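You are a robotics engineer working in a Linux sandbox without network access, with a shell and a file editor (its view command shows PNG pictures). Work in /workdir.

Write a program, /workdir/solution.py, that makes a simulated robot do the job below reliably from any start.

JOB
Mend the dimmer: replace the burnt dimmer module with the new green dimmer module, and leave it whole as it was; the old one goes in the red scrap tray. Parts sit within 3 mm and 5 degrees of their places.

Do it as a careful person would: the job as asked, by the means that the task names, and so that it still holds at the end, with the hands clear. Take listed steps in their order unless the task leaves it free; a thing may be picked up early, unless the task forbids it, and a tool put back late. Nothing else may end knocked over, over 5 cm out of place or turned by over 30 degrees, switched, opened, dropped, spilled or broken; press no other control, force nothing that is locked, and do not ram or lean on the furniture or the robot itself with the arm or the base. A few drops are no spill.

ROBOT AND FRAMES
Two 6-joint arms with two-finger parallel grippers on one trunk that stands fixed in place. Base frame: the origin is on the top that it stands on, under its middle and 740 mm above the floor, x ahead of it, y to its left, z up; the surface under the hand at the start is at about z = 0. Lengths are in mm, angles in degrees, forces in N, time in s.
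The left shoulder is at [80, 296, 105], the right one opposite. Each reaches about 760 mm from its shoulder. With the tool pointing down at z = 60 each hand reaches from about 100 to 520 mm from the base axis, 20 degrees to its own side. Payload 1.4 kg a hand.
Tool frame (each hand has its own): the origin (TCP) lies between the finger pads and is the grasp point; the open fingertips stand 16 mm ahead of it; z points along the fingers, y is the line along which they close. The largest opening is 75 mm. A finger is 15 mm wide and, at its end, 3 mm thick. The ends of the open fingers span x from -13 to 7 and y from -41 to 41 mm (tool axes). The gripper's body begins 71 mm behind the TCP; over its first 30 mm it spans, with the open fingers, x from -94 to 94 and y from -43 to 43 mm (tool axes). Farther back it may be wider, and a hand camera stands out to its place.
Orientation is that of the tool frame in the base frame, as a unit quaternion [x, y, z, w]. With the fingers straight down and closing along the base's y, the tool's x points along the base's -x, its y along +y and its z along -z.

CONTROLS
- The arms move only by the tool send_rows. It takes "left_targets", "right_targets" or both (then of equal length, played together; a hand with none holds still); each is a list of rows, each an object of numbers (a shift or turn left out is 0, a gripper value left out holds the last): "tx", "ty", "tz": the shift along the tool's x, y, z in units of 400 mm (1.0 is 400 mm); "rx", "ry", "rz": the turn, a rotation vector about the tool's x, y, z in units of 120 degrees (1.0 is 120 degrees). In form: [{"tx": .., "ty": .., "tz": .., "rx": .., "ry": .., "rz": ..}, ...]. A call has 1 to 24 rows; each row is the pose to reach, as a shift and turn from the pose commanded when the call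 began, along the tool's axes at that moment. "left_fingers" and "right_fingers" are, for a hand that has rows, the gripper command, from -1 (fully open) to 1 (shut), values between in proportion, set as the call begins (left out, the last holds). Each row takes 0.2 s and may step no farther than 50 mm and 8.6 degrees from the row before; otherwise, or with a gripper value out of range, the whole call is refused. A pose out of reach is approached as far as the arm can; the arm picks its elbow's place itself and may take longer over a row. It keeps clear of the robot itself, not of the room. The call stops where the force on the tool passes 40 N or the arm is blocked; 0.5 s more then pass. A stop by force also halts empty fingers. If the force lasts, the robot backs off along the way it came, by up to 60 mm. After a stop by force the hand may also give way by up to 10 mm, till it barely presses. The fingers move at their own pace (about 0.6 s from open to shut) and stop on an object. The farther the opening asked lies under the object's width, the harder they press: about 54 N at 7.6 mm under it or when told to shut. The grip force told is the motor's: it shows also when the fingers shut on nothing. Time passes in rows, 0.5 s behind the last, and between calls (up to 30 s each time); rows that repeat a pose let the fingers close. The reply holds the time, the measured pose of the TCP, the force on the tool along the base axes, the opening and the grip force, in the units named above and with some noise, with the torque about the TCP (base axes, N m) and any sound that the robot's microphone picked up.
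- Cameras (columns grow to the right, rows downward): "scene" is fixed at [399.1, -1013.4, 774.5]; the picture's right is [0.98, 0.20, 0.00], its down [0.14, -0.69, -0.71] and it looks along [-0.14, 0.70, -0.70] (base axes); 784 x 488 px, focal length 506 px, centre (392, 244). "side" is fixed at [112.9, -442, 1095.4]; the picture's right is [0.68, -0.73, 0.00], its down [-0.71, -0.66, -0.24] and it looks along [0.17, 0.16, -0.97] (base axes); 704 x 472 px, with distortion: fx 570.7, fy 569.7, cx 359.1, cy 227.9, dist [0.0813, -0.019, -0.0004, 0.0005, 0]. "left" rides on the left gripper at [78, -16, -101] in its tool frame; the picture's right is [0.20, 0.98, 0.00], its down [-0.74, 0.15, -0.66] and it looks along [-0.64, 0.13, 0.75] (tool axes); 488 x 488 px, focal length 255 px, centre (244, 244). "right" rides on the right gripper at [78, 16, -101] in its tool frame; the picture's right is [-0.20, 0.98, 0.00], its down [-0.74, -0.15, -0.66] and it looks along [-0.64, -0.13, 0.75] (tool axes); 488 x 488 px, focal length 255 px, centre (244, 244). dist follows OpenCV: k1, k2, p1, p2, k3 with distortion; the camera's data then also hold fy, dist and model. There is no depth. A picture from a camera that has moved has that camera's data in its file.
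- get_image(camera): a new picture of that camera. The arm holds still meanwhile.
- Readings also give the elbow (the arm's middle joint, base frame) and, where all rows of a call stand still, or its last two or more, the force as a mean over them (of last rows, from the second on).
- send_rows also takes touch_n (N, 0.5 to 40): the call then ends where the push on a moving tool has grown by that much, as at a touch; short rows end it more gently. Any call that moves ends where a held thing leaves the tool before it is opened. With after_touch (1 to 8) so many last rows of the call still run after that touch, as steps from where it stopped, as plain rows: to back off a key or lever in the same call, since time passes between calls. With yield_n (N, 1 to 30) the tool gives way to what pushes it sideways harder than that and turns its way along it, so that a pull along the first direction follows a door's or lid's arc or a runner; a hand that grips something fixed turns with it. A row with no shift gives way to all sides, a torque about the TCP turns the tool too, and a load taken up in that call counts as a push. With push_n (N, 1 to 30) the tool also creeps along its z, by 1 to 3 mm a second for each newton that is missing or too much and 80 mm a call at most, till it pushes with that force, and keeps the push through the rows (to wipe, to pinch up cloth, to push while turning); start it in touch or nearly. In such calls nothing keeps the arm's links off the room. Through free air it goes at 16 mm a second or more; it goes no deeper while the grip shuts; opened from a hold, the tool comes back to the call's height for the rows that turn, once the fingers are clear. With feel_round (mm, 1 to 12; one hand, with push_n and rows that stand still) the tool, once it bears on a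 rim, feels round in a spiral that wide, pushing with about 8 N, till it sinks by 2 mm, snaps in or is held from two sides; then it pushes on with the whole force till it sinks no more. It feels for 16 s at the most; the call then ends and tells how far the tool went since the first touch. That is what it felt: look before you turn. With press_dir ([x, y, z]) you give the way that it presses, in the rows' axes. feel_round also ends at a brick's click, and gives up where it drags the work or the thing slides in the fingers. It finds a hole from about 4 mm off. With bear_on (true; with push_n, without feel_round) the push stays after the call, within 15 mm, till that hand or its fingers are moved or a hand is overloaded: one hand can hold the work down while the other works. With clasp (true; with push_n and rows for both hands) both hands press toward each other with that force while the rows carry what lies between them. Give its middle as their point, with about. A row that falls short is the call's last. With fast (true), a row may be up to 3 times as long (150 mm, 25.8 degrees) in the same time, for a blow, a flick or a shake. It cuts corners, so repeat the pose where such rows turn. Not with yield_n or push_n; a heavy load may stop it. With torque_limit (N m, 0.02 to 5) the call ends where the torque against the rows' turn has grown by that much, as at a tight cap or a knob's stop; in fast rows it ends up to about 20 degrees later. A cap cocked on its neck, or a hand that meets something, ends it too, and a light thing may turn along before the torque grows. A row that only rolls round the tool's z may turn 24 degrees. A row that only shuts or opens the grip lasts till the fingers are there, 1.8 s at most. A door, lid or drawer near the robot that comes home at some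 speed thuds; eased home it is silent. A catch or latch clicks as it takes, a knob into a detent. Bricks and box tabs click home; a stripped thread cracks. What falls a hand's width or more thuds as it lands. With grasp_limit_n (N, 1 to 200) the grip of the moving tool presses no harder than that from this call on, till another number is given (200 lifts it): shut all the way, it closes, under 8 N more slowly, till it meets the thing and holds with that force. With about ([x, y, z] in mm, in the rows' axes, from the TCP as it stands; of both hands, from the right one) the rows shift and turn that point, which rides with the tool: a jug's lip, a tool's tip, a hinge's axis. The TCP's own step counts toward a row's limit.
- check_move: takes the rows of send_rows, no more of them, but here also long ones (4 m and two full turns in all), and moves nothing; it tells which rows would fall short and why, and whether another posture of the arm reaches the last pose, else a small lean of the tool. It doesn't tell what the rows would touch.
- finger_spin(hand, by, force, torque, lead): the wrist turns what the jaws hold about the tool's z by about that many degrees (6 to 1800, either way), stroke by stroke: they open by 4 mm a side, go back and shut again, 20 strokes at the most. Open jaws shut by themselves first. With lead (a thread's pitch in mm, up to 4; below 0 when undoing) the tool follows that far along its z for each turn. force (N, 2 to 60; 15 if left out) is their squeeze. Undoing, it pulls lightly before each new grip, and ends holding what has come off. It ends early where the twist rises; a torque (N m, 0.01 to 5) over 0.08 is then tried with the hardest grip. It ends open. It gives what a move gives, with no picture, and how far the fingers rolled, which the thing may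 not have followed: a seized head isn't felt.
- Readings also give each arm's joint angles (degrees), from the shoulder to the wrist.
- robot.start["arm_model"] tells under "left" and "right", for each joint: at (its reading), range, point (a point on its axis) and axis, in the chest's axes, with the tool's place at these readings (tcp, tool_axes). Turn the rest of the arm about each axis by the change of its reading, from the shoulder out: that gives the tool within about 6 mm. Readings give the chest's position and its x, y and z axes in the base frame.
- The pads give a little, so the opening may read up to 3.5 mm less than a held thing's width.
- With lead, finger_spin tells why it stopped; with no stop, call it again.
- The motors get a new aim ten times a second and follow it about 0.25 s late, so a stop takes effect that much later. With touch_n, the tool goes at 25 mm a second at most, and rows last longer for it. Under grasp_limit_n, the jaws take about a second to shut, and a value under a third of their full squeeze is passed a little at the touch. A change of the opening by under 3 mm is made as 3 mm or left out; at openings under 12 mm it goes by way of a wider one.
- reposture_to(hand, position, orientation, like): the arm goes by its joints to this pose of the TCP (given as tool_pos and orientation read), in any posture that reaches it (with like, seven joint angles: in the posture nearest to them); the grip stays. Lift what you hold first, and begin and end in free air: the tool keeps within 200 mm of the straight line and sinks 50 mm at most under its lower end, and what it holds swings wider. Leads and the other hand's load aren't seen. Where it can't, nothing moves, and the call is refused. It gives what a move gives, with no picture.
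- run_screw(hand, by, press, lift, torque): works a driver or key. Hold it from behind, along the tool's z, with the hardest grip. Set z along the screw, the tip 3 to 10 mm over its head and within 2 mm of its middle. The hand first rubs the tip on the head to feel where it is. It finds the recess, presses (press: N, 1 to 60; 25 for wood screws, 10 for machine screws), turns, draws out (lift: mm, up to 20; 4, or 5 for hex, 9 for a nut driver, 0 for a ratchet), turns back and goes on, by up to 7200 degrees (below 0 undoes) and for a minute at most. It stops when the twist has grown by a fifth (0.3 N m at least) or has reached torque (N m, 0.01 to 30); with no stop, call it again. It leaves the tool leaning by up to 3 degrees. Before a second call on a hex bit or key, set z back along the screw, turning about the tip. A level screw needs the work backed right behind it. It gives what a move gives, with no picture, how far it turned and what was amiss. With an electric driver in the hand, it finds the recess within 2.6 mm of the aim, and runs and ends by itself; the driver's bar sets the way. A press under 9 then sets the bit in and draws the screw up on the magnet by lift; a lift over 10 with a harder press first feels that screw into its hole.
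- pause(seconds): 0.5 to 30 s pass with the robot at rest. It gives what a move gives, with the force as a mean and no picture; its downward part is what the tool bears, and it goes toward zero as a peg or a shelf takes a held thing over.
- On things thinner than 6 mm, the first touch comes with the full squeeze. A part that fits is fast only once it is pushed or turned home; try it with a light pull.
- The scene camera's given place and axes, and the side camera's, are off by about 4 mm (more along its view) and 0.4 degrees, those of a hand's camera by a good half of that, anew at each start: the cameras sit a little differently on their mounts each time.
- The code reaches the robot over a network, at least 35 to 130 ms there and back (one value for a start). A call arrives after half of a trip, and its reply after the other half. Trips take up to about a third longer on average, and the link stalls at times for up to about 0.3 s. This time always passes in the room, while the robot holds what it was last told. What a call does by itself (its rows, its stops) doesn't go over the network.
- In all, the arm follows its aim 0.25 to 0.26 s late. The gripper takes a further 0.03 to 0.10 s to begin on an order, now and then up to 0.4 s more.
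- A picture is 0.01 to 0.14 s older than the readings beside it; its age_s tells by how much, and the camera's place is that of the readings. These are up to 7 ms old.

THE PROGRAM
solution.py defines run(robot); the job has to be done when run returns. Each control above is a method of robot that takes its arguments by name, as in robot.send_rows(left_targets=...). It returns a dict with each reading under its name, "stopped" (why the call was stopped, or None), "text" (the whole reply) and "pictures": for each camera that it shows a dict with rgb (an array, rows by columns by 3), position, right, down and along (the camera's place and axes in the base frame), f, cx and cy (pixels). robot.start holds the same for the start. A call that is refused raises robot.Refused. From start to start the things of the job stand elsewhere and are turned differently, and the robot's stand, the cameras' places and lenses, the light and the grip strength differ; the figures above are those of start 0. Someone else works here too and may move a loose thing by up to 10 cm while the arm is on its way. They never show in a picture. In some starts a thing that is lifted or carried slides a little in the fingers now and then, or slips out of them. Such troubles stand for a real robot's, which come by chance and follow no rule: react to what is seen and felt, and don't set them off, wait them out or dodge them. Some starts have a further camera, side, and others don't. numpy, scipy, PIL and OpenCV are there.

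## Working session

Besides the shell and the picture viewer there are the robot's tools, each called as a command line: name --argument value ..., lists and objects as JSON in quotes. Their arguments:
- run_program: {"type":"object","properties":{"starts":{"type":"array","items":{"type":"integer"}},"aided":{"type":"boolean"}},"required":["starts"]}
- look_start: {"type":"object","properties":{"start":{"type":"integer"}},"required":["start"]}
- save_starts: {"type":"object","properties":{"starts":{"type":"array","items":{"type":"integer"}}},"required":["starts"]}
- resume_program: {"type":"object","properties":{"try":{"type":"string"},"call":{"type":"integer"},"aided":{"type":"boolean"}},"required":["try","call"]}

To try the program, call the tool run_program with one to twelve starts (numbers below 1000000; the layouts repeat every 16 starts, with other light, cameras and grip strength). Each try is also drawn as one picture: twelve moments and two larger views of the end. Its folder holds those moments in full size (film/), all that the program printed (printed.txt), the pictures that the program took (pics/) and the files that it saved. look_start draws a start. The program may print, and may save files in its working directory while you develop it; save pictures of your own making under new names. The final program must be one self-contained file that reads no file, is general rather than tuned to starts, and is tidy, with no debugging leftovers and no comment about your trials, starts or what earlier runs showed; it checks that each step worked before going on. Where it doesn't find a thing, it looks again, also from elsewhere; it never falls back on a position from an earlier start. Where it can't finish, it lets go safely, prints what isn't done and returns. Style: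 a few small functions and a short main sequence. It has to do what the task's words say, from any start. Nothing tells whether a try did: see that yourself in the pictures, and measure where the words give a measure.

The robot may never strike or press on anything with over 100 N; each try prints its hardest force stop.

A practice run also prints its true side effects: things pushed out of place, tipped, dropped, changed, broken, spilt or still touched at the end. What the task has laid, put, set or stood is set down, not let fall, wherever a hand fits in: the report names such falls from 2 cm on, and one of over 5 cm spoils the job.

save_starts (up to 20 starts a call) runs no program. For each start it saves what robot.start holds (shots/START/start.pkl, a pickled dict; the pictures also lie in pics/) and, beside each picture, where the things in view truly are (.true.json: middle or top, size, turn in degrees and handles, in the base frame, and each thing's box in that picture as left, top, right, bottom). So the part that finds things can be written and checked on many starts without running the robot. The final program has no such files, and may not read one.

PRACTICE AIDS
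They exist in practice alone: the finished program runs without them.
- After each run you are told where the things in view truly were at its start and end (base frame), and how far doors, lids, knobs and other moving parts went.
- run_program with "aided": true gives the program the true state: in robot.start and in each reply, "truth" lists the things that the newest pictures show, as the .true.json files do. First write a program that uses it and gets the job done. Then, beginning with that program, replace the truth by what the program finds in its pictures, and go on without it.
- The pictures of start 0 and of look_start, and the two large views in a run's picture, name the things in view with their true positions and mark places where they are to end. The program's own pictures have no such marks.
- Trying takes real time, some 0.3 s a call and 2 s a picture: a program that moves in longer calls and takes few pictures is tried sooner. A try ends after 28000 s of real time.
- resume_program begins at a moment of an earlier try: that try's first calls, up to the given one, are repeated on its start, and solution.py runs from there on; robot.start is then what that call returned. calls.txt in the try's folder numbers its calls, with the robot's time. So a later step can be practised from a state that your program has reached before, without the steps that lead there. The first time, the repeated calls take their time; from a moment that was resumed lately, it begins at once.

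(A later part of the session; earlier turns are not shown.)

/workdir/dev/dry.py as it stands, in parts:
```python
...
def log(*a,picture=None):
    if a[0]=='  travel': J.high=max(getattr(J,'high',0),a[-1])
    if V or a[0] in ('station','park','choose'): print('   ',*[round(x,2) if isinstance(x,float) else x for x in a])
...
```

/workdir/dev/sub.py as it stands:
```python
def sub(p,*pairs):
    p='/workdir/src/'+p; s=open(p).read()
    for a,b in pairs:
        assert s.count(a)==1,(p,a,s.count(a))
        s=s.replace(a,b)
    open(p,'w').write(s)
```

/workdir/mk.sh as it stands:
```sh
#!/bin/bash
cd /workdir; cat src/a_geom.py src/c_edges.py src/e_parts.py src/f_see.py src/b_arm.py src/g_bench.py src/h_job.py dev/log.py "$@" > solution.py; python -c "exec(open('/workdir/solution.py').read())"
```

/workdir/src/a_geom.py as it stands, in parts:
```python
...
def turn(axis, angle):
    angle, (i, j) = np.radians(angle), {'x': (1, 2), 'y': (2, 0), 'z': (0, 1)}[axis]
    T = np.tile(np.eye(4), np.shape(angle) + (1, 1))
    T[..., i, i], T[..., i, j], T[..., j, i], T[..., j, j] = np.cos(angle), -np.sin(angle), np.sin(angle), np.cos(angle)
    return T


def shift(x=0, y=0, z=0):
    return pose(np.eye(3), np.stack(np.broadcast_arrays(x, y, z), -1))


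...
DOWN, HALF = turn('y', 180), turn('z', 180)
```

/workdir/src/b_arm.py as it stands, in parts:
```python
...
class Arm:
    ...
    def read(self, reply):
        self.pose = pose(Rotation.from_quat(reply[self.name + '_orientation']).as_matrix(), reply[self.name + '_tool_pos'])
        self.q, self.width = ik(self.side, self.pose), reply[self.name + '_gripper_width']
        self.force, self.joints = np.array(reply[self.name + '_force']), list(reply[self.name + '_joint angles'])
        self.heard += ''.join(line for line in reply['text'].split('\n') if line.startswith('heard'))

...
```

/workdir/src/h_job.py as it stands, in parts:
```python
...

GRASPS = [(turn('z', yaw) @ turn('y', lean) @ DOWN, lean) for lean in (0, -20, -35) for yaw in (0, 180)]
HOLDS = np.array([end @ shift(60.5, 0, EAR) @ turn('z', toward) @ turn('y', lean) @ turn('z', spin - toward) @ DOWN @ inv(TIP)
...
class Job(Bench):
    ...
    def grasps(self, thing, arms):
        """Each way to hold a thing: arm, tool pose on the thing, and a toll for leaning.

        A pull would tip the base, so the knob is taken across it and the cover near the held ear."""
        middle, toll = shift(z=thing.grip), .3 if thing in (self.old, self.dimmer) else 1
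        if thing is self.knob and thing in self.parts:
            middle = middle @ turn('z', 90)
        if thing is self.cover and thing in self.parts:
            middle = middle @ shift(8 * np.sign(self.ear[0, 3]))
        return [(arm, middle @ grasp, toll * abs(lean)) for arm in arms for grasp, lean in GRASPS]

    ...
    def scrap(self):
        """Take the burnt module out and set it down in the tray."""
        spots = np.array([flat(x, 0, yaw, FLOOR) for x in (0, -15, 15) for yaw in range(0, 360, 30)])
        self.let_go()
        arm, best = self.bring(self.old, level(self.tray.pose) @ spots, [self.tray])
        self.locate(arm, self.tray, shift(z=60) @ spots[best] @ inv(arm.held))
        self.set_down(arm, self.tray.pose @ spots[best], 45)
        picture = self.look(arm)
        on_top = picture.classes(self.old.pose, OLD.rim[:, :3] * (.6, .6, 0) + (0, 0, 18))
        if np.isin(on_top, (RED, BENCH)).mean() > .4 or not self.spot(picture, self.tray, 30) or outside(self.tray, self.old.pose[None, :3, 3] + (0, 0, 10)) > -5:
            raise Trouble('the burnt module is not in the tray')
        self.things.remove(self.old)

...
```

```bash
cd /workdir; python - <<'EOF'
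exec(open('dev/sub.py').read())
sub('h_job.py',
("GRASPS = [(turn('z', yaw) @ turn('y', lean) @ DOWN, lean) for lean in (0, -20, -35) for yaw in (0, 180)]",
 "GRASPS = [(turn('z', yaw) @ turn('y', -lean) @ DOWN, toll) for lean, toll in ((0, 0), (20, 20), (35, 35), (50, 130)) for yaw in (0, 180)]"),
("middle, toll = shift(z=thing.grip), .3 if","middle, care = shift(z=thing.grip), .33 if"),
("toll * abs(lean)) for arm in arms for grasp, lean in GRASPS]","care * toll) for arm in arms for grasp, toll in GRASPS]"),
("shift(z=60) @ spots[best] @ inv(arm.held))","spots[best] @ inv(arm.held) @ shift(z=-85))"))
EOF
python dev/dry.py 4 3 | cut -c1-170; echo "MAX_TROUBLES = 3" > /tmp/mt.py; ./mk.sh /tmp/mt.py
```

```text
== layout 4
    choose dimmer [(60, 'left'), (60, 'left'), (53, 'left'), (48, 'left'), (17, 'left'), (-61, 'right'), (48, 'right'), (17, 'right')]
    station right 3000 19.69 19.43 [300. 180. -60.] False [-0.64  0.   -0.77]
    station left 3000 10.07 7.82 [150.   0. -90.] False [ 0.53  0.   -0.85]
    choose dimmer [(60, 'left'), (20, 'left'), (13, 'left'), (8, 'left'), (-23, 'left'), (-61, 'right'), (48, 'right'), (17, 'right')]
    choose knob [(63, 'left'), (16, 'left'), (43, 'left'), (28, 'left'), (-67, 'left')]
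    park knob 148.64 [390. 270.   0.   0.   0. -60.]
    choose cover [(-48, 'left'), (43, 'left'), (28, 'left'), (-67, 'left')]
    park cover 144.61 [120. 120.   0.   0.   0. -30.]
    choose burnt module [(23, 'left'), (16, 'left'), (11, 'left'), (20, 'left'), (8, 'right'), (-23, 'right')]
    park burnt module -0.41 [ 450.  180.    0.   -0.   -0. -120.]
    choose burnt module [(23, 'left'), (23, 'left'), (-6, 'left'), (16, 'left'), (11, 'left'), (20, 'left'), (-23, 'right')]
    park burnt module 8.89 [ 450.  180.    0.   -0.   -0. -120.]
    choose burnt module [(23, 'left'), (23, 'left'), (-6, 'left'), (16, 'left'), (11, 'left'), (20, 'left'), (-23, 'right')]
    park burnt module 8.89 [ 450.  180.    0.   -0.   -0. -120.]
trouble: no arm can bring the burnt module to its place
    choose burnt module [(23, 'left'), (23, 'left'), (-6, 'left'), (16, 'left'), (11, 'left'), (20, 'left'), (-23, 'right')]
    park burnt module 8.89 [ 450.  180.    0.   -0.   -0. -120.]
    choose burnt module [(23, 'left'), (23, 'left'), (-6, 'left'), (16, 'left'), (11, 'left'), (20, 'left'), (-23, 'right')]
    park burnt module 8.89 [ 450.  180.    0.   -0.   -0. -120.]
    choose burnt module [(23, 'left'), (23, 'left'), (-6, 'left'), (16, 'left'), (11, 'left'), (20, 'left'), (-23, 'right')]
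    park burnt module 8.89 [ 450.  180.    0.   -0.   -0. -120.]
trouble: no arm can bring the burnt module to its place
    choose burnt module [(23, 'left'), (23, 'left'), (-6, 'left'), (16, 'left'), (11, 'left'), (20, 'left'), (-23, 'right')]
    park burnt module 8.89 [ 450.  180.    0.   -0.   -0. -120.]
    choose burnt module [(23, 'left'), (23, 'left'), (-6, 'left'), (16, 'left'), (11, 'left'), (20, 'left'), (-23, 'right')]
    park burnt module 8.89 [ 450.  180.    0.   -0.   -0. -120.]
    choose burnt module [(23, 'left'), (23, 'left'), (-6, 'left'), (16, 'left'), (11, 'left'), (20, 'left'), (-23, 'right')]
    park burnt module 8.89 [ 450.  180.    0.   -0.   -0. -120.]
trouble: no arm can bring the burnt module to its place
    choose burnt module [(23, 'left'), (23, 'left'), (-6, 'left'), (16, 'left'), (11, 'left'), (20, 'left'), (-23, 'right')]
    park burnt module 8.89 [ 450.  180.    0.   -0.   -0. -120.]
    choose burnt module [(23, 'left'), (23, 'left'), (-6, 'left'), (16, 'left'), (11, 'left'), (20, 'left'), (-23, 'right')]
    park burnt module 8.89 [ 450.  180.    0.   -0.   -0. -120.]
    choose burnt module [(23, 'left'), (23, 'left'), (-6, 'left'), (16, 'left'), (11, 'left'), (20, 'left'), (-23, 'right')]
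    park burnt module 8.89 [ 450.  180.    0.   -0.   -0. -120.]
trouble: no arm can bring the burnt module to its place
    choose burnt module [(23, 'left'), (23, 'left'), (-6, 'left'), (16, 'left'), (11, 'left'), (20, 'left'), (-23, 'right')]
    park burnt module 8.89 [ 450.  180.    0.   -0.   -0. -120.]
    choose burnt module [(23, 'left'), (23, 'left'), (-6, 'left'), (16, 'left'), (11, 'left'), (20, 'left'), (-23, 'right')]
    park burnt module 8.89 [ 450.  180.    0.   -0.   -0. -120.]
    choose burnt module [(23, 'left'), (23, 'left'), (-6, 'left'), (16, 'left'), (11, 'left'), (20, 'left'), (-23, 'right')]
    park burnt module 8.89 [ 450.  180.    0.   -0.   -0. -120.]
trouble: no arm can bring the burnt module to its place
    choose burnt module [(23, 'left'), (23, 'left'), (-6, 'left'), (16, 'left'), (11, 'left'), (20, 'left'), (-23, 'right')]
    park burnt module 8.89 [ 450.  180.    0.   -0.   -0. -120.]
    choose burnt module [(23, 'left'), (23, 'left'), (-6, 'left'), (16, 'left'), (11, 'left'), (20, 'left'), (-23, 'right')]
    park burnt module 8.89 [ 450.  180.    0.   -0.   -0. -120.]
    choose burnt module [(23, 'left'), (23, 'left'), (-6, 'left'), (16, 'left'), (11, 'left'), (20, 'left'), (-23, 'right')]
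    park burnt module 8.89 [ 450.  180.    0.   -0.   -0. -120.]
trouble: no arm can bring the burnt module to its place
    choose burnt module [(23, 'left'), (23, 'left'), (-6, 'left'), (16, 'left'), (11, 'left'), (20, 'left'), (-23, 'right')]
    park burnt module 8.89 [ 450.  180.    0.   -0.   -0. -120.]
    choose burnt module [(23, 'left'), (23, 'left'), (-6, 'left'), (16, 'left'), (11, 'left'), (20, 'left'), (-23, 'right')]
    park burnt module 8.89 [ 450.  180.    0.   -0.   -0. -120.]
    choose burnt module [(23, 'left'), (23, 'left'), (-6, 'left'), (16, 'left'), (11, 'left'), (20, 'left'), (-23, 'right')]
    park burnt module 8.89 [ 450.  180.    0.   -0.   -0. -120.]
trouble: no arm can bring the burnt module to its place
    choose burnt module [(23, 'left'), (23, 'left'), (-6, 'left'), (16, 'left'), (11, 'left'), (20, 'left'), (-23, 'right')]
    park burnt module 8.89 [ 450.  180.    0.   -0.   -0. -120.]
    choose burnt module [(23, 'left'), (23, 'left'), (-6, 'left'), (16, 'left'), (11, 'left'), (20, 'left'), (-23, 'right')]
    park burnt module 8.89 [ 450.  180.    0.   -0.   -0. -120.]
    choose burnt module [(23, 'left'), (23, 'left'), (-6, 'left'), (16, 'left'), (11, 'left'), (20, 'left'), (-23, 'right')]
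    park burnt module 8.89 [ 450.  180.    0.   -0.   -0. -120.]
trouble: no arm can bring the burnt module to its place
not done: put the burnt module in the tray, fit the new module, fit the cover, fit the knob, put the dimmer back
   rows 3236 sim s 647.2 cpu 7.8 least arm/post/leaflet [13.36 50.82 11.82] high 30
== layout 3
    choose dimmer [(17, 'left'), (60, 'right'), (60, 'right'), (53, 'right'), (53, 'right'), (48, 'right'), (-35, 'right')]
    station right 2888 9.2 7.34 [ 150. -120.  -60.] False [-0.6  -0.22 -0.77]
    station left 3000 22.0 20.14 [ 150. -120. -150.] False [ 0.64  0.   -0.77]
    choose dimmer [(17, 'left'), (20, 'right'), (60, 'right'), (13, 'right'), (53, 'right'), (48, 'right'), (-22, 'right')]
    choose knob [(54, 'right'), (63, 'right'), (43, 'right'), (28, 'right'), (-67, 'right')]
    park knob 144.45 [ 240. -270.    0.    0.    0.  150.]
    choose cover [(-48, 'right'), (43, 'right'), (28, 'right'), (-67, 'right')]
    park cover 140.85 [ 300. -360.    0.   -0.   -0. -150.]
    choose burnt module [(43, 'left'), (60, 'left'), (53, 'left'), (-34, 'left'), (48, 'left'), (17, 'left'), (63, 'right'), (56, 'right'), (51, 'right'), (20, 'right')]
    choose new module [(-49, 'left'), (63, 'right'), (43, 'right'), (28, 'right'), (-67, 'right')]
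    choose cover [(63, 'right'), (43, 'right'), (28, 'right'), (-68, 'right')]
    choose knob [(-117, 'left'), (63, 'right'), (43, 'right'), (-2, 'right'), (-111, 'right')]
    choose dimmer [(10, 'left'), (20, 'left'), (13, 'left'), (-68, 'left'), (8, 'left'), (17, 'left'), (63, 'right'), (56, 'right'), (51, 'right'), (7, 'right')]
   rows 1406 sim s 281.2 cpu 4.4 least arm/post/leaflet [11.91 46.56  2.86] high 77
```

run_program --starts '[1,9,5]' --aided true

```text
start 1: the program ran to its end; ended at 420 s after 218 calls; force stops 0; side effects: none; picture: runs/038_start1/film.png
truly, at the start (base frame, mm): dimmer base middle [224.0, 183.0, 6.0], turned -127.0 degrees; green dimmer module middle [222.0, -40.0, 20.0], turned -120.0 degrees; dimmer cover middle [224.0, 183.0, 21.0], turned -127.0 degrees; dimmer knob middle [224.0, 183.0, 43.0], turned -127.0 degrees; red scrap tray top [123.0, 561.0, 4.0], turned -80.0 degrees; leaflet middle [496.0, 109.0, 133.0], turned -98.0 degrees; bench bin middle [668.0, -280.0, 30.0], turned -88.0 degrees; masking tape middle [648.0, 540.0, 13.0], turned -6.0 degrees; scrap tray middle [123.0, 561.0, 15.0], turned -80.0 degrees
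truly, at the end (base frame, mm): dimmer base middle [224.0, 184.0, 6.0], turned -127.0 degrees; green dimmer module middle [225.0, 184.0, 24.0], turned 53.0 degrees; dimmer cover middle [224.0, 184.0, 21.0], turned -127.0 degrees; dimmer knob middle [224.0, 184.0, 43.0], turned -128.0 degrees; burnt dimmer module middle [123.0, 559.0, 24.0], turned 161.0 degrees; red scrap tray top [123.0, 561.0, 4.0], turned -80.0 degrees; scrap tray middle [123.0, 561.0, 15.0], turned -80.0 degrees
L137 fit the cover | trouble: the left arm was stopped: stopped in row 5 (left hand): the held thing left the tool; the commanded pose is now the measu
calls 218 clock 419.6

start 9: the program ran to its end; ended at 412 s after 194 calls; force stops 0; side effects: none; picture: runs/038_start9/film.png
truly, at the start (base frame, mm): dimmer base middle [207.0, -42.0, 6.0], turned -50.0 degrees; green dimmer module middle [289.0, -404.0, 20.0], turned -138.0 degrees; dimmer cover middle [207.0, -42.0, 21.0], turned -50.0 degrees; dimmer knob middle [207.0, -42.0, 43.0], turned -50.0 degrees; red scrap tray top [211.0, 200.0, 4.0], turned -125.0 degrees; scrap tray middle [211.0, 200.0, 15.0], turned -125.0 degrees; leaflet middle [495.0, -50.0, 133.0], turned -90.0 degrees; masking tape middle [648.0, 290.0, 13.0], turned -6.0 degrees; bench bin middle [668.0, 470.0, 30.0], turned -92.0 degrees; bench bin middle [668.0, -530.0, 30.0], turned -88.0 degrees
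truly, at the end (base frame, mm): dimmer base middle [199.0, -40.0, 6.0], turned -49.0 degrees; green dimmer module middle [199.0, -40.0, 24.0], turned -49.0 degrees; dimmer cover middle [199.0, -40.0, 21.0], turned -50.0 degrees; dimmer knob middle [199.0, -40.0, 43.0], turned -45.0 degrees; red scrap tray top [211.0, 200.0, 4.0], turned -125.0 degrees; scrap tray middle [211.0, 200.0, 15.0], turned -125.0 degrees
calls 194 clock 411.5

start 5: the program ran to its end; ended at 546 s after 275 calls; force stops 0; side effects: none; picture: runs/038_start5/film.png
truly, at the start (base frame, mm): dimmer base middle [264.0, -342.0, 6.0], turned -26.0 degrees; green dimmer module middle [351.0, -526.0, 20.0], turned -93.0 degrees; dimmer cover middle [264.0, -342.0, 21.0], turned -26.0 degrees; dimmer knob middle [264.0, -342.0, 43.0], turned -26.0 degrees; red scrap tray top [182.0, -141.0, 4.0], turned -46.0 degrees; leaflet middle [578.0, -161.0, 133.0], turned -82.0 degrees; scrap tray middle [182.0, -141.0, 15.0], turned -46.0 degrees; masking tape middle [698.0, 190.0, 13.0], turned -6.0 degrees; bench bin middle [718.0, 370.0, 30.0], turned -92.0 degrees
truly, at the end (base frame, mm): dimmer base middle [262.0, -343.0, 6.0], turned -26.0 degrees; green dimmer module middle [262.0, -343.0, 24.0], turned 154.0 degrees; dimmer cover middle [262.0, -343.0, 21.0], turned -26.0 degrees; dimmer knob middle [262.0, -343.0, 43.0], turned -27.0 degrees; burnt dimmer module middle [181.0, -145.0, 24.0], turned 133.0 degrees; red scrap tray top [182.0, -141.0, 4.0], turned -46.0 degrees
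L151 fit the new module | trouble: the new module does not sit in its place
calls 275 clock 545.7
```

```bash
cd /workdir/runs; ls | tail -4
```

```text
037_start9
038_start1
038_start5
038_start9
```

```bash
cd /workdir; python - <<'EOF'
exec(open('dev/sub.py').read())
sub('h_job.py',("(50, 130))","(50, 75))"))
EOF
python dev/dry.py 4 | cut -c1-170 | head -20; cd runs; cat > ../dev/show.sh <<'EOF'
#!/bin/bash
# show.sh RUN FROM TO
sed -n "${2:-1},${3:-9999}p" /workdir/runs/$1/log.txt | sed 's/burnt module/old/; s/green module/new/; s/  */ /g' | cut -c1-${4:-170}
EOF
chmod +x ../dev/show.sh; ../dev/show.sh 038_start5 112 160; echo ....; ../dev/show.sh 038_start1 125 200 | grep -v "true\|held"
```

```text
== layout 4
    choose dimmer [(60, 'left'), (60, 'left'), (53, 'left'), (48, 'left'), (35, 'left'), (-61, 'right'), (48, 'right'), (35, 'right')]
    station right 3000 19.69 19.43 [300. 180. -60.] False [-0.64  0.   -0.77]
    station left 3000 10.07 7.82 [150.   0. -90.] False [ 0.53  0.   -0.85]
    choose dimmer [(60, 'left'), (20, 'left'), (13, 'left'), (8, 'left'), (-5, 'left'), (-61, 'right'), (48, 'right'), (35, 'right')]
    choose knob [(63, 'left'), (16, 'left'), (43, 'left'), (28, 'left'), (-12, 'left')]
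    park knob 148.64 [390. 270.   0.   0.   0. -60.]
    choose cover [(-48, 'left'), (43, 'left'), (28, 'left'), (-12, 'left')]
    park cover 144.61 [120. 120.   0.   0.   0. -30.]
    choose burnt module [(23, 'left'), (16, 'left'), (11, 'left'), (38, 'left'), (8, 'right'), (-5, 'right')]
    choose new module [(63, 'left'), (35, 'left'), (43, 'left'), (28, 'left'), (-61, 'left'), (20, 'right'), (0, 'right'), (25, 'right'), (-15, 'right')]
    choose cover [(63, 'left'), (43, 'left'), (28, 'left'), (-13, 'left'), (20, 'right'), (20, 'right'), (-69, 'right'), (0, 'right'), (25, 'right'), (-16, 'right')]
    choose knob [(63, 'left'), (43, 'left'), (28, 'left'), (-19, 'left')]
    choose dimmer [(63, 'left'), (16, 'left'), (11, 'left'), (-2, 'left'), (48, 'right'), (35, 'right')]
   rows 1382 sim s 276.40000000000003 cpu 4.8 least arm/post/leaflet [13.36 46.69 11.82] high 30
 lower [-0.26 0.91 -1.06] [0.1 0.3 0.6] 
 lower [-0.16 1.31 -2.36] [0.4 1. 9.5] 
 spot scrap tray 0.98 [ 185. -146.64 -0.61 0.93 1.19 131.93] [p19]
 true: base [207 29 6] y-58 t0 | new [ 351 -526 20] y-93 t0 | cover [211 210 13] y-90 t0 | knob [301 119 9] y-60 t0 | old [ 181 -145 24] y133 t0
STEP fit the new module call 126 t 262.3
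choose new module [(63, 'right'), (43, 'right'), (28, 'right'), (-67, 'right')] 
 travel right spread 20 least 31.0 ends 31.0 high 0.0 
 spot new module 0.97 [ 345.32 -528.39 -0.18 1.01 2.41 84.92] [p20]
 true: base [207 29 6] y-58 t0 | new [ 351 -526 20] y-93 t0 | cover [211 210 13] y-90 t0 | knob [301 119 9] y-60 t0
 travel right spread 20 least 28.49 ends 28.49 high 0.0 
 offset 0.99 [ -1. 5.65 49.7 -179.75 0.41 -0.23] [-0.5 -0.9 1.7] [p21]
 true: base [207 29 6] y-58 t0 | new [ 351 -526 20] y-93 t0 | cover [211 210 13] y-90 t0 | knob [301 119 9] y-60 t0
 miss [ 1.03 5.64 -1.32 -0.25 -0.15 -0.26] 
 offset 0.93 [ -0.42 -0.06 50.78 -179.83 -0.16 0.07] [-1.3 0.1 0.9] [p22]
 true: base [207 29 6] y-58 t0 | new [ 351 -526 20] y-93 t0 | cover [211 210 13] y-90 t0 | knob [301 119 9] y-60 t0
 miss [ 0.42 -0.06 -0.23 -0.17 0.04 0.1 ] 
take new module right 37.2 [ 0.49 2.74 1. -0.24 0.42 -0.1 ] 
 held new module 0.82 [-0.18 -0.46 25.83] [ 0.5 -2.38 0.17 0.34 0.05 0.16] 
 travel right spread 20 least 14.56 ends 15.02 high 0.0 
 held new module 0.78 [-0.11 -0.22 25.61] [ 0.07 -0.23 0.23 -0.48 0.08 -0.05] 
 spot dimmer 1.0 [209.72 28.88 4.62 0.07 -0.96 -59.64] [p23]
 true: base [207 29 6] y-58 t0 | new [206 30 46] y122 t3 | cover [211 210 13] y-90 t0 | knob [301 119 9] y-60 t0
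 travel right spread 20 least 13.16 ends 13.16 high 0.0 
 held new module 0.86 [-0.2 -0.41 25.84] [-0.09 0.18 -0.24 0.29 -0.08 0.04] 
 offset 1.0 [ 3.67 -0.27 19.26 8.79 -6.07 -0.41] [-0.2 0. 1.1] [p24]
 true: base [207 29 6] y-58 t0 | new [206 26 38] y121 t10 | cover [211 210 13] y-90 t0 | knob [301 119 9] y-60 t0
 miss [-0.58 2.94 2.33 0.25 0.15 -0.08] 
 held new module 0.83 [-0.15 -0.38 25.69] [ 0.05 -0.02 0.16 0.02 0.04 -0.16] 
 offset 1.0 [ 1.71 1.61 21.63 8.62 -5.59 -0.59] [ 0.1 -0.6 0.8] [p25]
 true: base [207 29 6] y-58 t0 | new [206 29 41] y121 t10 | cover [211 210 13] y-90 t0 | knob [301 119 9] y-60 t0
 miss [ 1.15 0.73 0.1 0.43 -0.31 0.12] 
 held new module 0.82 [-0.13 -0.34 25.77] [ 0.02 -0.05 -0.09 -0.16 -0.06 -0.11] 
 offset 1.0 [ 0.09 -0.21 4.54 0.74 -0.85 0.12] [0.2 0. 3.7] [p26]
 true: base [205 31 6] y-58 t0 | new [205 31 24] y122 t1 | cover [211 210 13] y-90 t0 | knob [301 119 9] y-60 t0
 travel right spread 20 least 27.27 ends 27.27 high 0.0 
 spot dimmer 0.92 [211.56 29.88 5.1 0.53 -2.06 -60.19] [p27]
 true: base [205 31 6] y-58 t0 | new [205 31 24] y122 t0 | cover [211 210 13] y-90 t0 | knob [301 119 9] y-60 t0
check new module 0.88 [-2.24 -0.09 -3.21 -0.58 2.14 0.24] [p28]
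 true: base [205 31 6] y-58 t0 | new [205 31 24] y122 t0 | cover [211 210 13] y-90 t0 | knob [301 119 9] y-60 t0
trouble: the new module does not sit in its place
 at call 153
 true: base [205 31 6] y-58 t0 | new [205 31 24] y122 t0 | cover [211 210 13] y-90 t0 | knob [301 119 9] y-60 t0
choose new module [(60, 'left'), (40, 'left'), (25, 'left'), (-70, 'left'), (63, 'right'), (43, 'right'), (28, 'right'), (-67, 'right')] 
 travel right spread 20 least 21.64 ends 21.64 high 0.0 
 spot new module 0.89 [208.57 31.62 5.59 -0.5 1.24 -59.73] [p29]
 true: base [205 31 6] y-58 t0 | new [205 31 24] y122 t0 | cover [211 210 13] y-90 t0 | knob [301 119 9] y-60 t0
 offset 0.75 [ 1.63 0.85 49.35 179.63 -1.37 -0.05] [-0.3 0.1 0.5] [p30]
 true: base [205 31 6] y-58 t0 | new [205 31 24] y122 t0 | cover [211 210 13] y-90 t0 | knob [301 119 9] y-60 t0
 spot new module 0.81 [206.82 32.32 7. 0.08 -0.68 -59.64] [p31]
....
choose cover [(63, 'left'), (43, 'left'), (28, 'left'), (-68, 'left')] 
 travel left spread 20 least 26.75 ends 29.93 high 0.0 
 spot cover 1.0 [238.86 359.41 1.74 0.75 0.89 -29.37] [p22]
 offset 1.0 [ -1.13 -0.29 44.2 0.08 -179.53 0.16] [-0.8 -0.5 1.3] [p23]
 miss [-1.12 0.29 -0.81 -0.1 -0.47 0.05] 
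take cover left 58.1 [-0.95 -1.26 1.18 0.4 -0.07 0.09] 
 travel left spread 20 least 17.69 ends 17.69 high 13.16 
 stop [ 0.1 -0.7 -0.7] [ 0.66 0.43 -0.4 -0.32 0.15 0.6 ] 
 at call 137
choose cover [(7, 'left'), (-6, 'left'), (-19, 'left'), (-119, 'left')] 
 travel left spread 20 least 39.0 ends 39.0 high 0.0 
 spot cover 0.99 [259.43 329.01 0.53 -0.3 -0.3 -26.82] [p24]
 travel left spread 20 least 37.06 ends 37.06 high 0.0 
 offset 0.76 [ 0.06 -0.29 43.86 -0.92 -179.86 0.29] [0. 0. 0.7] [p25]
 spot cover 1.0 [258.52 329.89 1.07 1.17 0.83 -26.75] [p26]
 miss [-0.76 -0.16 -1.73 -1.34 1.3 -0.4 ] 
take cover left 58.1 [-0.44 -0.02 0.35 -0.16 0.26 -0.62] 
 travel left spread 12 least 17.69 ends 17.69 high 13.04 
 spot dimmer 0.93 [187.87 126.43 4.13 0.47 0.11 -30.01] [p27]
 travel left spread 20 least 14.46 ends 14.46 high 0.0 
 offset 0.97 [-2.46 1.28 24.34 0.33 0.41 -0.15] [-1.2 0.1 0. ] [p28]
 miss [ 2.46 -1.27 0.69 -0.33 -0.41 0.15] 
 offset 1.0 [ 0.68 -0.5 27.19 -0.22 0.09 -0.07] [-1.1 -0.1 0.6] [p29]
 miss [-0.68 0.51 -2.19 0.22 -0.09 0.07] 
 offset 1.0 [-0.33 -0.05 26.11 0.02 -0.13 -0.1 ] [-0.8 0.8 -0.3] [p30]
 miss [ 0.33 0.05 -1.12 -0.02 0.13 0.1 ] 
 offset 1.0 [ 0.47 0.44 14.58 0.03 -0.05 -0.07] [-0.2 0.1 0.2] [p31]
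 offset 1.0 [-0.27 -0.35 10.2 0.38 -1.17 0.07] [ 2.1 -0.5 2.9] [p32]
corner [-0.27 -0.35 10.2 0.38 -1.17 0.07] 
 press 5 [0. 0.5 9.1] 
 press 11 [ 0.4 -0.4 14. ] 
 !! 164 send_rows ['heard: snap'] None
 press 16 [-0.5 0.7 18.9] heard: snap 
 travel left spread 20 least 40.93 ends 40.93 high 0.0 
 spot dimmer 0.95 [187.86 125.1 2.5 0.52 0.06 -30.09] [p33]
check cover 0.91 [ 0.23 -0.08 0.18 -0.22 -0.49 -0.06] [p34]
STEP fit the knob call 170 t 334.2
choose knob [(63, 'left'), (43, 'left'), (5, 'left'), (-105, 'left')] 
 travel left spread 20 least 30.6 ends 40.07 high 0.0 
 spot knob 0.96 [269.99 241.21 3.35 1.05 0.05 -29.41] [p35]
 offset 1.0 [ -1.29 0.71 42.94 -0.35 -179.62 0.33] [-0.2 0. 1.1] [p36]
 miss [-1.3 -0.7 -0.06 -0.21 -0.38 -0.23] 
take knob left 31.1 [ 0.23 -0.27 1.06 -0.33 0.04 -0.34] 
 travel left spread 12 least 17.31 ends 17.31 high 0.0 
 spot dimmer 1.0 [189.42 123.87 2.02 0.32 -0.45 -30.07] [p37]
 travel left spread 20 least 16.45 ends 16.45 high 0.0 
```

```bash
cd /workdir/runs; for s in 1 9 5; do echo == $s; grep "STEP\|miss\|corner\|check\|^take\|^hold\|snap\|pop" 038_start$s/log.txt | sed 's/  */ /g' | awk '/miss/{printf "(%s) ", $0; next}{print}' | sed 's/ miss //g; s/\[ */[/g' | cut -c1-420; done
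```

```text
== 1
STEP find the things call 2 t 1.6
STEP take the knob off call 7 t 12.2
([0.46 -1.58 -1.53 0.37 0.19 -0.29] ) take dimmer left 58.4 [0.38 -0.24 0.25 -0.13 0.56 -0.76] 
([-0.16 1.95 -0.65 -0. -0.06 0.05] ) hold [-0.72 -0.72 0.36 0.02 -0.05 0.11] [1. 1.8 28.6] 
([0.62 -1.45 -0.95 0.51 0.19 -0.29] ) take knob left 31.1 [0.36 -0.31 1.46 -0.24 0.02 -0.59] 
 !! 48 send_rows ['heard: pop'] None
 pull 24 [0.8 0.1 25.3] [0.3 -0.5 -0.9] [0.8 0.3 28.7] heard: pop 
STEP take the cover off call 58 t 124.1
([-0.89 -1.36 -1.61 0.33 -0.2 -0.4 ] ) take cover left 58.1 [2.42 -1.84 1.03 0.24 0.73 -0.28] 
 !! 66 send_rows ['heard: pop'] None
 pull 8 [-1. 0.4 4.8] [0.9 0.6 -1.9] [1.1 0.7 28.2] heard: pop 
STEP put the burnt module in the tray call 75 t 159.5
([-1.3 -0.93 -1.29 0.14 -0.16 -0.37] ) take burnt module left 37.1 [0.92 -0.65 1.13 0.13 0.2 -0.53] 
STEP fit the new module call 103 t 214.0
([1.49 -0.18 -0.47 -0.2 0.02 -0.16] ) take new module left 37.1 [1.92 -1.64 0.65 -0.38 0.32 0.01] 
([1.42 1. 0.37 0.28 0.63 -0.41] ) ([-0.05 0.24 0.21 -0.19 -0.49 0.46] ) check new module 0.87 [0.49 -0.35 -0.33 -1.04 -0.52 -0.32] [p21]
STEP fit the cover call 127 t 261.7
([-1.12 0.29 -0.81 -0.1 -0.47 0.05] ) take cover left 58.1 [-0.95 -1.26 1.18 0.4 -0.07 0.09] 
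([-0.76 -0.16 -1.73 -1.34 1.3 -0.4 ] ) take cover left 58.1 [-0.44 -0.02 0.35 -0.16 0.26 -0.62] 
([2.46 -1.27 0.69 -0.33 -0.41 0.15] ) ([-0.68 0.51 -2.19 0.22 -0.09 0.07] ) ([0.33 0.05 -1.12 -0.02 0.13 0.1 ] ) corner [-0.27 -0.35 10.2 0.38 -1.17 0.07] 
 !! 164 send_rows ['heard: snap'] None
 press 16 [-0.5 0.7 18.9] heard: snap 
check cover 0.91 [0.23 -0.08 0.18 -0.22 -0.49 -0.06] [p34]
STEP fit the knob call 170 t 334.2
([-1.3 -0.7 -0.06 -0.21 -0.38 -0.23] ) take knob left 31.1 [0.23 -0.27 1.06 -0.33 0.04 -0.34] 
([1.04 0.25 1.14 0.16 -0.11 0.34] ) ([-0.85 -0.23 0.33 -0.18 -0.16 0.27] ) ([1.33 0.32 0.47 -0.03 -0.07 0.18] ) ([-0.46 0.19 0.4 -0.29 -0.06 -0.17] )  !! 195 send_rows ['heard: snap'] None
 press 16 [-1.3 -0.7 18.5] heard: snap 
check knob 0.94 [-0.14 0.04 0.37 0.53 -0.04 -0. ] [p44]
STEP put the dimmer back call 201 t 386.7
([-0.66 -1.89 -1.11 -0.14 -0.31 0.07] ) take dimmer left 58.1 [-0.37 -1.34 0.4 -0.39 -0.11 0.03] 
== 9
STEP find the things call 2 t 1.6
STEP take the knob off call 8 t 14.1
([-1.14 2.1 -0.63 0.01 -0.02 -0.62] ) hold [-0.2 -0.83 -0.07 0.28 0.32 0.32] [1.5 0.7 28.2] 
([-0.6 0.16 -1.49 -0.28 -0.31 -0.49] ) take knob left 30.9 [-2.62 -2.81 2.5 0.34 -0.44 -0.27] 
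 !! 37 send_rows ['heard: pop'] None
 pull 32 [-0.7 0.3 30.7] [-0.2 -0.2 -0.5] [0.2 -0.2 28. ] heard: pop 
STEP take the cover off call 48 t 110.3
([0.18 1.62 -2.46 0.06 0.08 -0.29] ) take cover left 58.2 [0.73 -1.19 0.21 0.57 0.33 -0.27] 
 !! 56 send_rows ['heard: pop'] None
 pull 8 [0.3 -1.6 7.7] [0.1 -0.1 -1.5] [0.2 0.7 28.6] heard: pop 
STEP put the burnt module in the tray call 66 t 146.8
([-1.09 -0.21 -0.87 0.28 -0.06 -0.33] ) take burnt module left 37.0 [1. -1.5 -0.54 0.57 0.33 -0.08] 
STEP fit the new module call 94 t 200.7
([-2. -1.21 -0.84 0.39 -0.34 0.06] ) take new module right 37.2 [-1.15 0.69 2.09 0.05 -0.12 0.01] 
([-1.11 -4.53 1.39 -0.7 -0.43 -0.05] ) ([0.22 0.43 -0.13 0.35 0.41 -0.14] ) check new module 0.91 [-0.07 0.32 0.04 0.78 0.06 -0.09] [p20]
STEP fit the cover call 119 t 253.2
([0.69 -1.24 -0.48 -0.05 -0.02 -0.5 ] ) take cover left 58.2 [0.9 -1.63 0.78 0.23 0.38 -0.19] 
([0.37 -1.79 0.53 0.09 -0.01 -0.48] ) ([-0.99 1.49 -0.57 0.19 0.11 -0.02] ) ([0.21 1.13 0.26 0.17 -0.05 -0.23] ) ([-0.27 -0.62 0.59 -0.11 0.08 -0.27] ) corner [-0.04 -0.22 13.28 0.81 -0.11 -0.63] 
 !! 151 send_rows ['heard: snap'] None
 press 21 [1. -1.5 24. ] heard: snap 
check cover 0.88 [-0.1 -0.22 -0.03 -0.65 0.21 -0.08] [p31]
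STEP fit the knob call 157 t 330.9
([-2.84 0.11 -1.79 0.11 -0.57 -0.24] ) take knob right 30.9 [-0.21 -0.01 -0.54 -0.13 -0.32 -0.3 ] 
([1.89 0.43 2.51 -0.22 0.05 0.39] ) ([1.16 -1.39 -0.91 -0.23 0.02 -0.01] ) ([-0.69 -0.47 -0.1 0.15 0.11 -0.01] ) ([0.2 -0.81 0.53 -0.32 -0.24 0.16] ) ([-0.46 1.91 0.05 -0.01 -0.26 0.06] ) ([-0.23 -0. -0.09 -0.01 0.23 -0.2 ] )  !! 188 send_rows ['heard: snap'] None
 press 11 [-0.7 0.3 12. ] heard: snap 
check knob 0.92 [0.55 -0.05 1.48 -0.79 0.36 0. ] [p43]
STEP put the dimmer back call 193 t 405.9
== 5
STEP find the things call 2 t 1.6
STEP take the knob off call 6 t 10.4
([-3.72 3.18 -1.29 -0.27 -0.79 -0.18] ) ([0.92 -0.02 -0.91 0.19 0.15 0.18] ) take dimmer right 58.2 [-0.68 -0.76 -0.35 0.35 -0.01 0.29] 
([0.97 -4. -3.24 0.58 0.19 -0.13] ) ([-0.5 0.49 -0.57 0.2 0.35 0.02] ) take dimmer right 58.2 [2.8 -0.33 -1.11 0.08 0.85 -0.02] 
([-2.48 4.3 1.03 0.03 0.02 -0.89] ) ([1. -1.04 -0.34 0.1 -0.25 0.39] ) hold [1.12 0.43 -0.74 -0.54 0.2 0.13] [0.8 1.3 28.5] 
([-4.17 -1.16 -1.78 0.5 -0.02 -0.4 ] ) ([1.95 0.07 0.28 -0.43 -0.04 0.16] ) take knob left 31.0 [-0.01 -0.01 1.74 -0.19 -0.13 -0.15] 
 !! 70 send_rows ['heard: pop'] None
 pull 24 [1.1 0.5 25. ] [0.5 -0.2 -1.6] [-0.8 0.8 28.4] heard: pop 
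STEP take the cover off call 80 t 168.0
([-0.08 0.63 -2. 0.15 0.06 -0.09] ) take cover left 58.2 [0.96 -1.04 -0.63 0.5 0.13 0.26] 
 !! 88 send_rows ['heard: pop'] None
 pull 8 [0.3 1.1 8.1] [0.3 0. -1.7] [-0.6 0.3 28.1] heard: pop 
STEP put the burnt module in the tray call 97 t 201.7
([-1.92 -0.75 -1.34 0.51 -0.16 -0.21] ) take burnt module right 37.2 [2.69 0.43 1.25 0.28 0.64 -0.01] 
STEP fit the new module call 126 t 262.3
([1.03 5.64 -1.32 -0.25 -0.15 -0.26] ) ([0.42 -0.06 -0.23 -0.17 0.04 0.1 ] ) take new module right 37.2 [0.49 2.74 1. -0.24 0.42 -0.1 ] 
([-0.58 2.94 2.33 0.25 0.15 -0.08] ) ([1.15 0.73 0.1 0.43 -0.31 0.12] ) check new module 0.88 [-2.24 -0.09 -3.21 -0.58 2.14 0.24] [p28]
([-1.84 1.64 -2.59 1.77 1.35 -0.25] ) take new module right 37.2 [3.07 -0.82 0.93 0.13 0.63 0.1 ] 
([-2.38 1.68 3.44 1. -0.09 0.11] ) ([1.01 0.49 0.67 -0.55 0.19 -0.44] ) check new module 0.87 [-0.74 -0.65 -1.55 -1.87 0.36 0.16] [p37]
STEP fit the cover call 177 t 362.1
([1.36 0.78 -0.9 -0.27 -0.14 -0.46] ) take cover left 58.1 [2.58 -0.52 1.68 -0.09 0.35 -0.44] 
([1.11 2.44 1.01 -0.11 0.15 0.25] ) ([-0.11 -0.34 -0. 0.06 -0.14 0.25] ) corner [-0.43 -0.14 10.79 0.45 -1.14 0.13] 
 !! 201 send_rows ['heard: snap'] None
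 press 11 [0.6 -2.5 14. ] heard: snap 
check cover 0.87 [0.05 0.1 -0. 0.29 -0.12 -0.03] [p46]
STEP fit the knob call 207 t 420.2
([0.43 -0.72 -0.1 0.09 0.16 -0.08] ) take knob left 31.0 [1.52 -1.25 0.97 0.08 0.53 0.01] 
([0.92 2.56 2.21 0.1 0.02 0.26] ) ([-1.31 -0.31 0.57 -0.1 0.23 0.02] ) ([-1.24 -0.96 0.12 -0.16 -0.1 0.12] ) ([0.51 0.23 -1.38 -0.18 -0.25 -0.03] )  !! 232 send_rows ['heard: snap'] None
 press 16 [-0.3 0. 18.5] heard: snap 
check knob 0.92 [-0.18 -0.06 0.54 0.28 -0.19 0. ] [p56]
STEP put the dimmer back call 238 t 474.0
([-0.61 0.89 -2.44 0.1 0.08 -0.25] ) take dimmer left 58.1 [0.23 -1.43 0.5 0.03 0.26 -0.43] 
([0.48 2.78 -1.28 -0.71 -0.3 -0.12] ) take dimmer right 58.1 [-1.58 0.43 1.22 -0.3 -0.41 0.14] 
```

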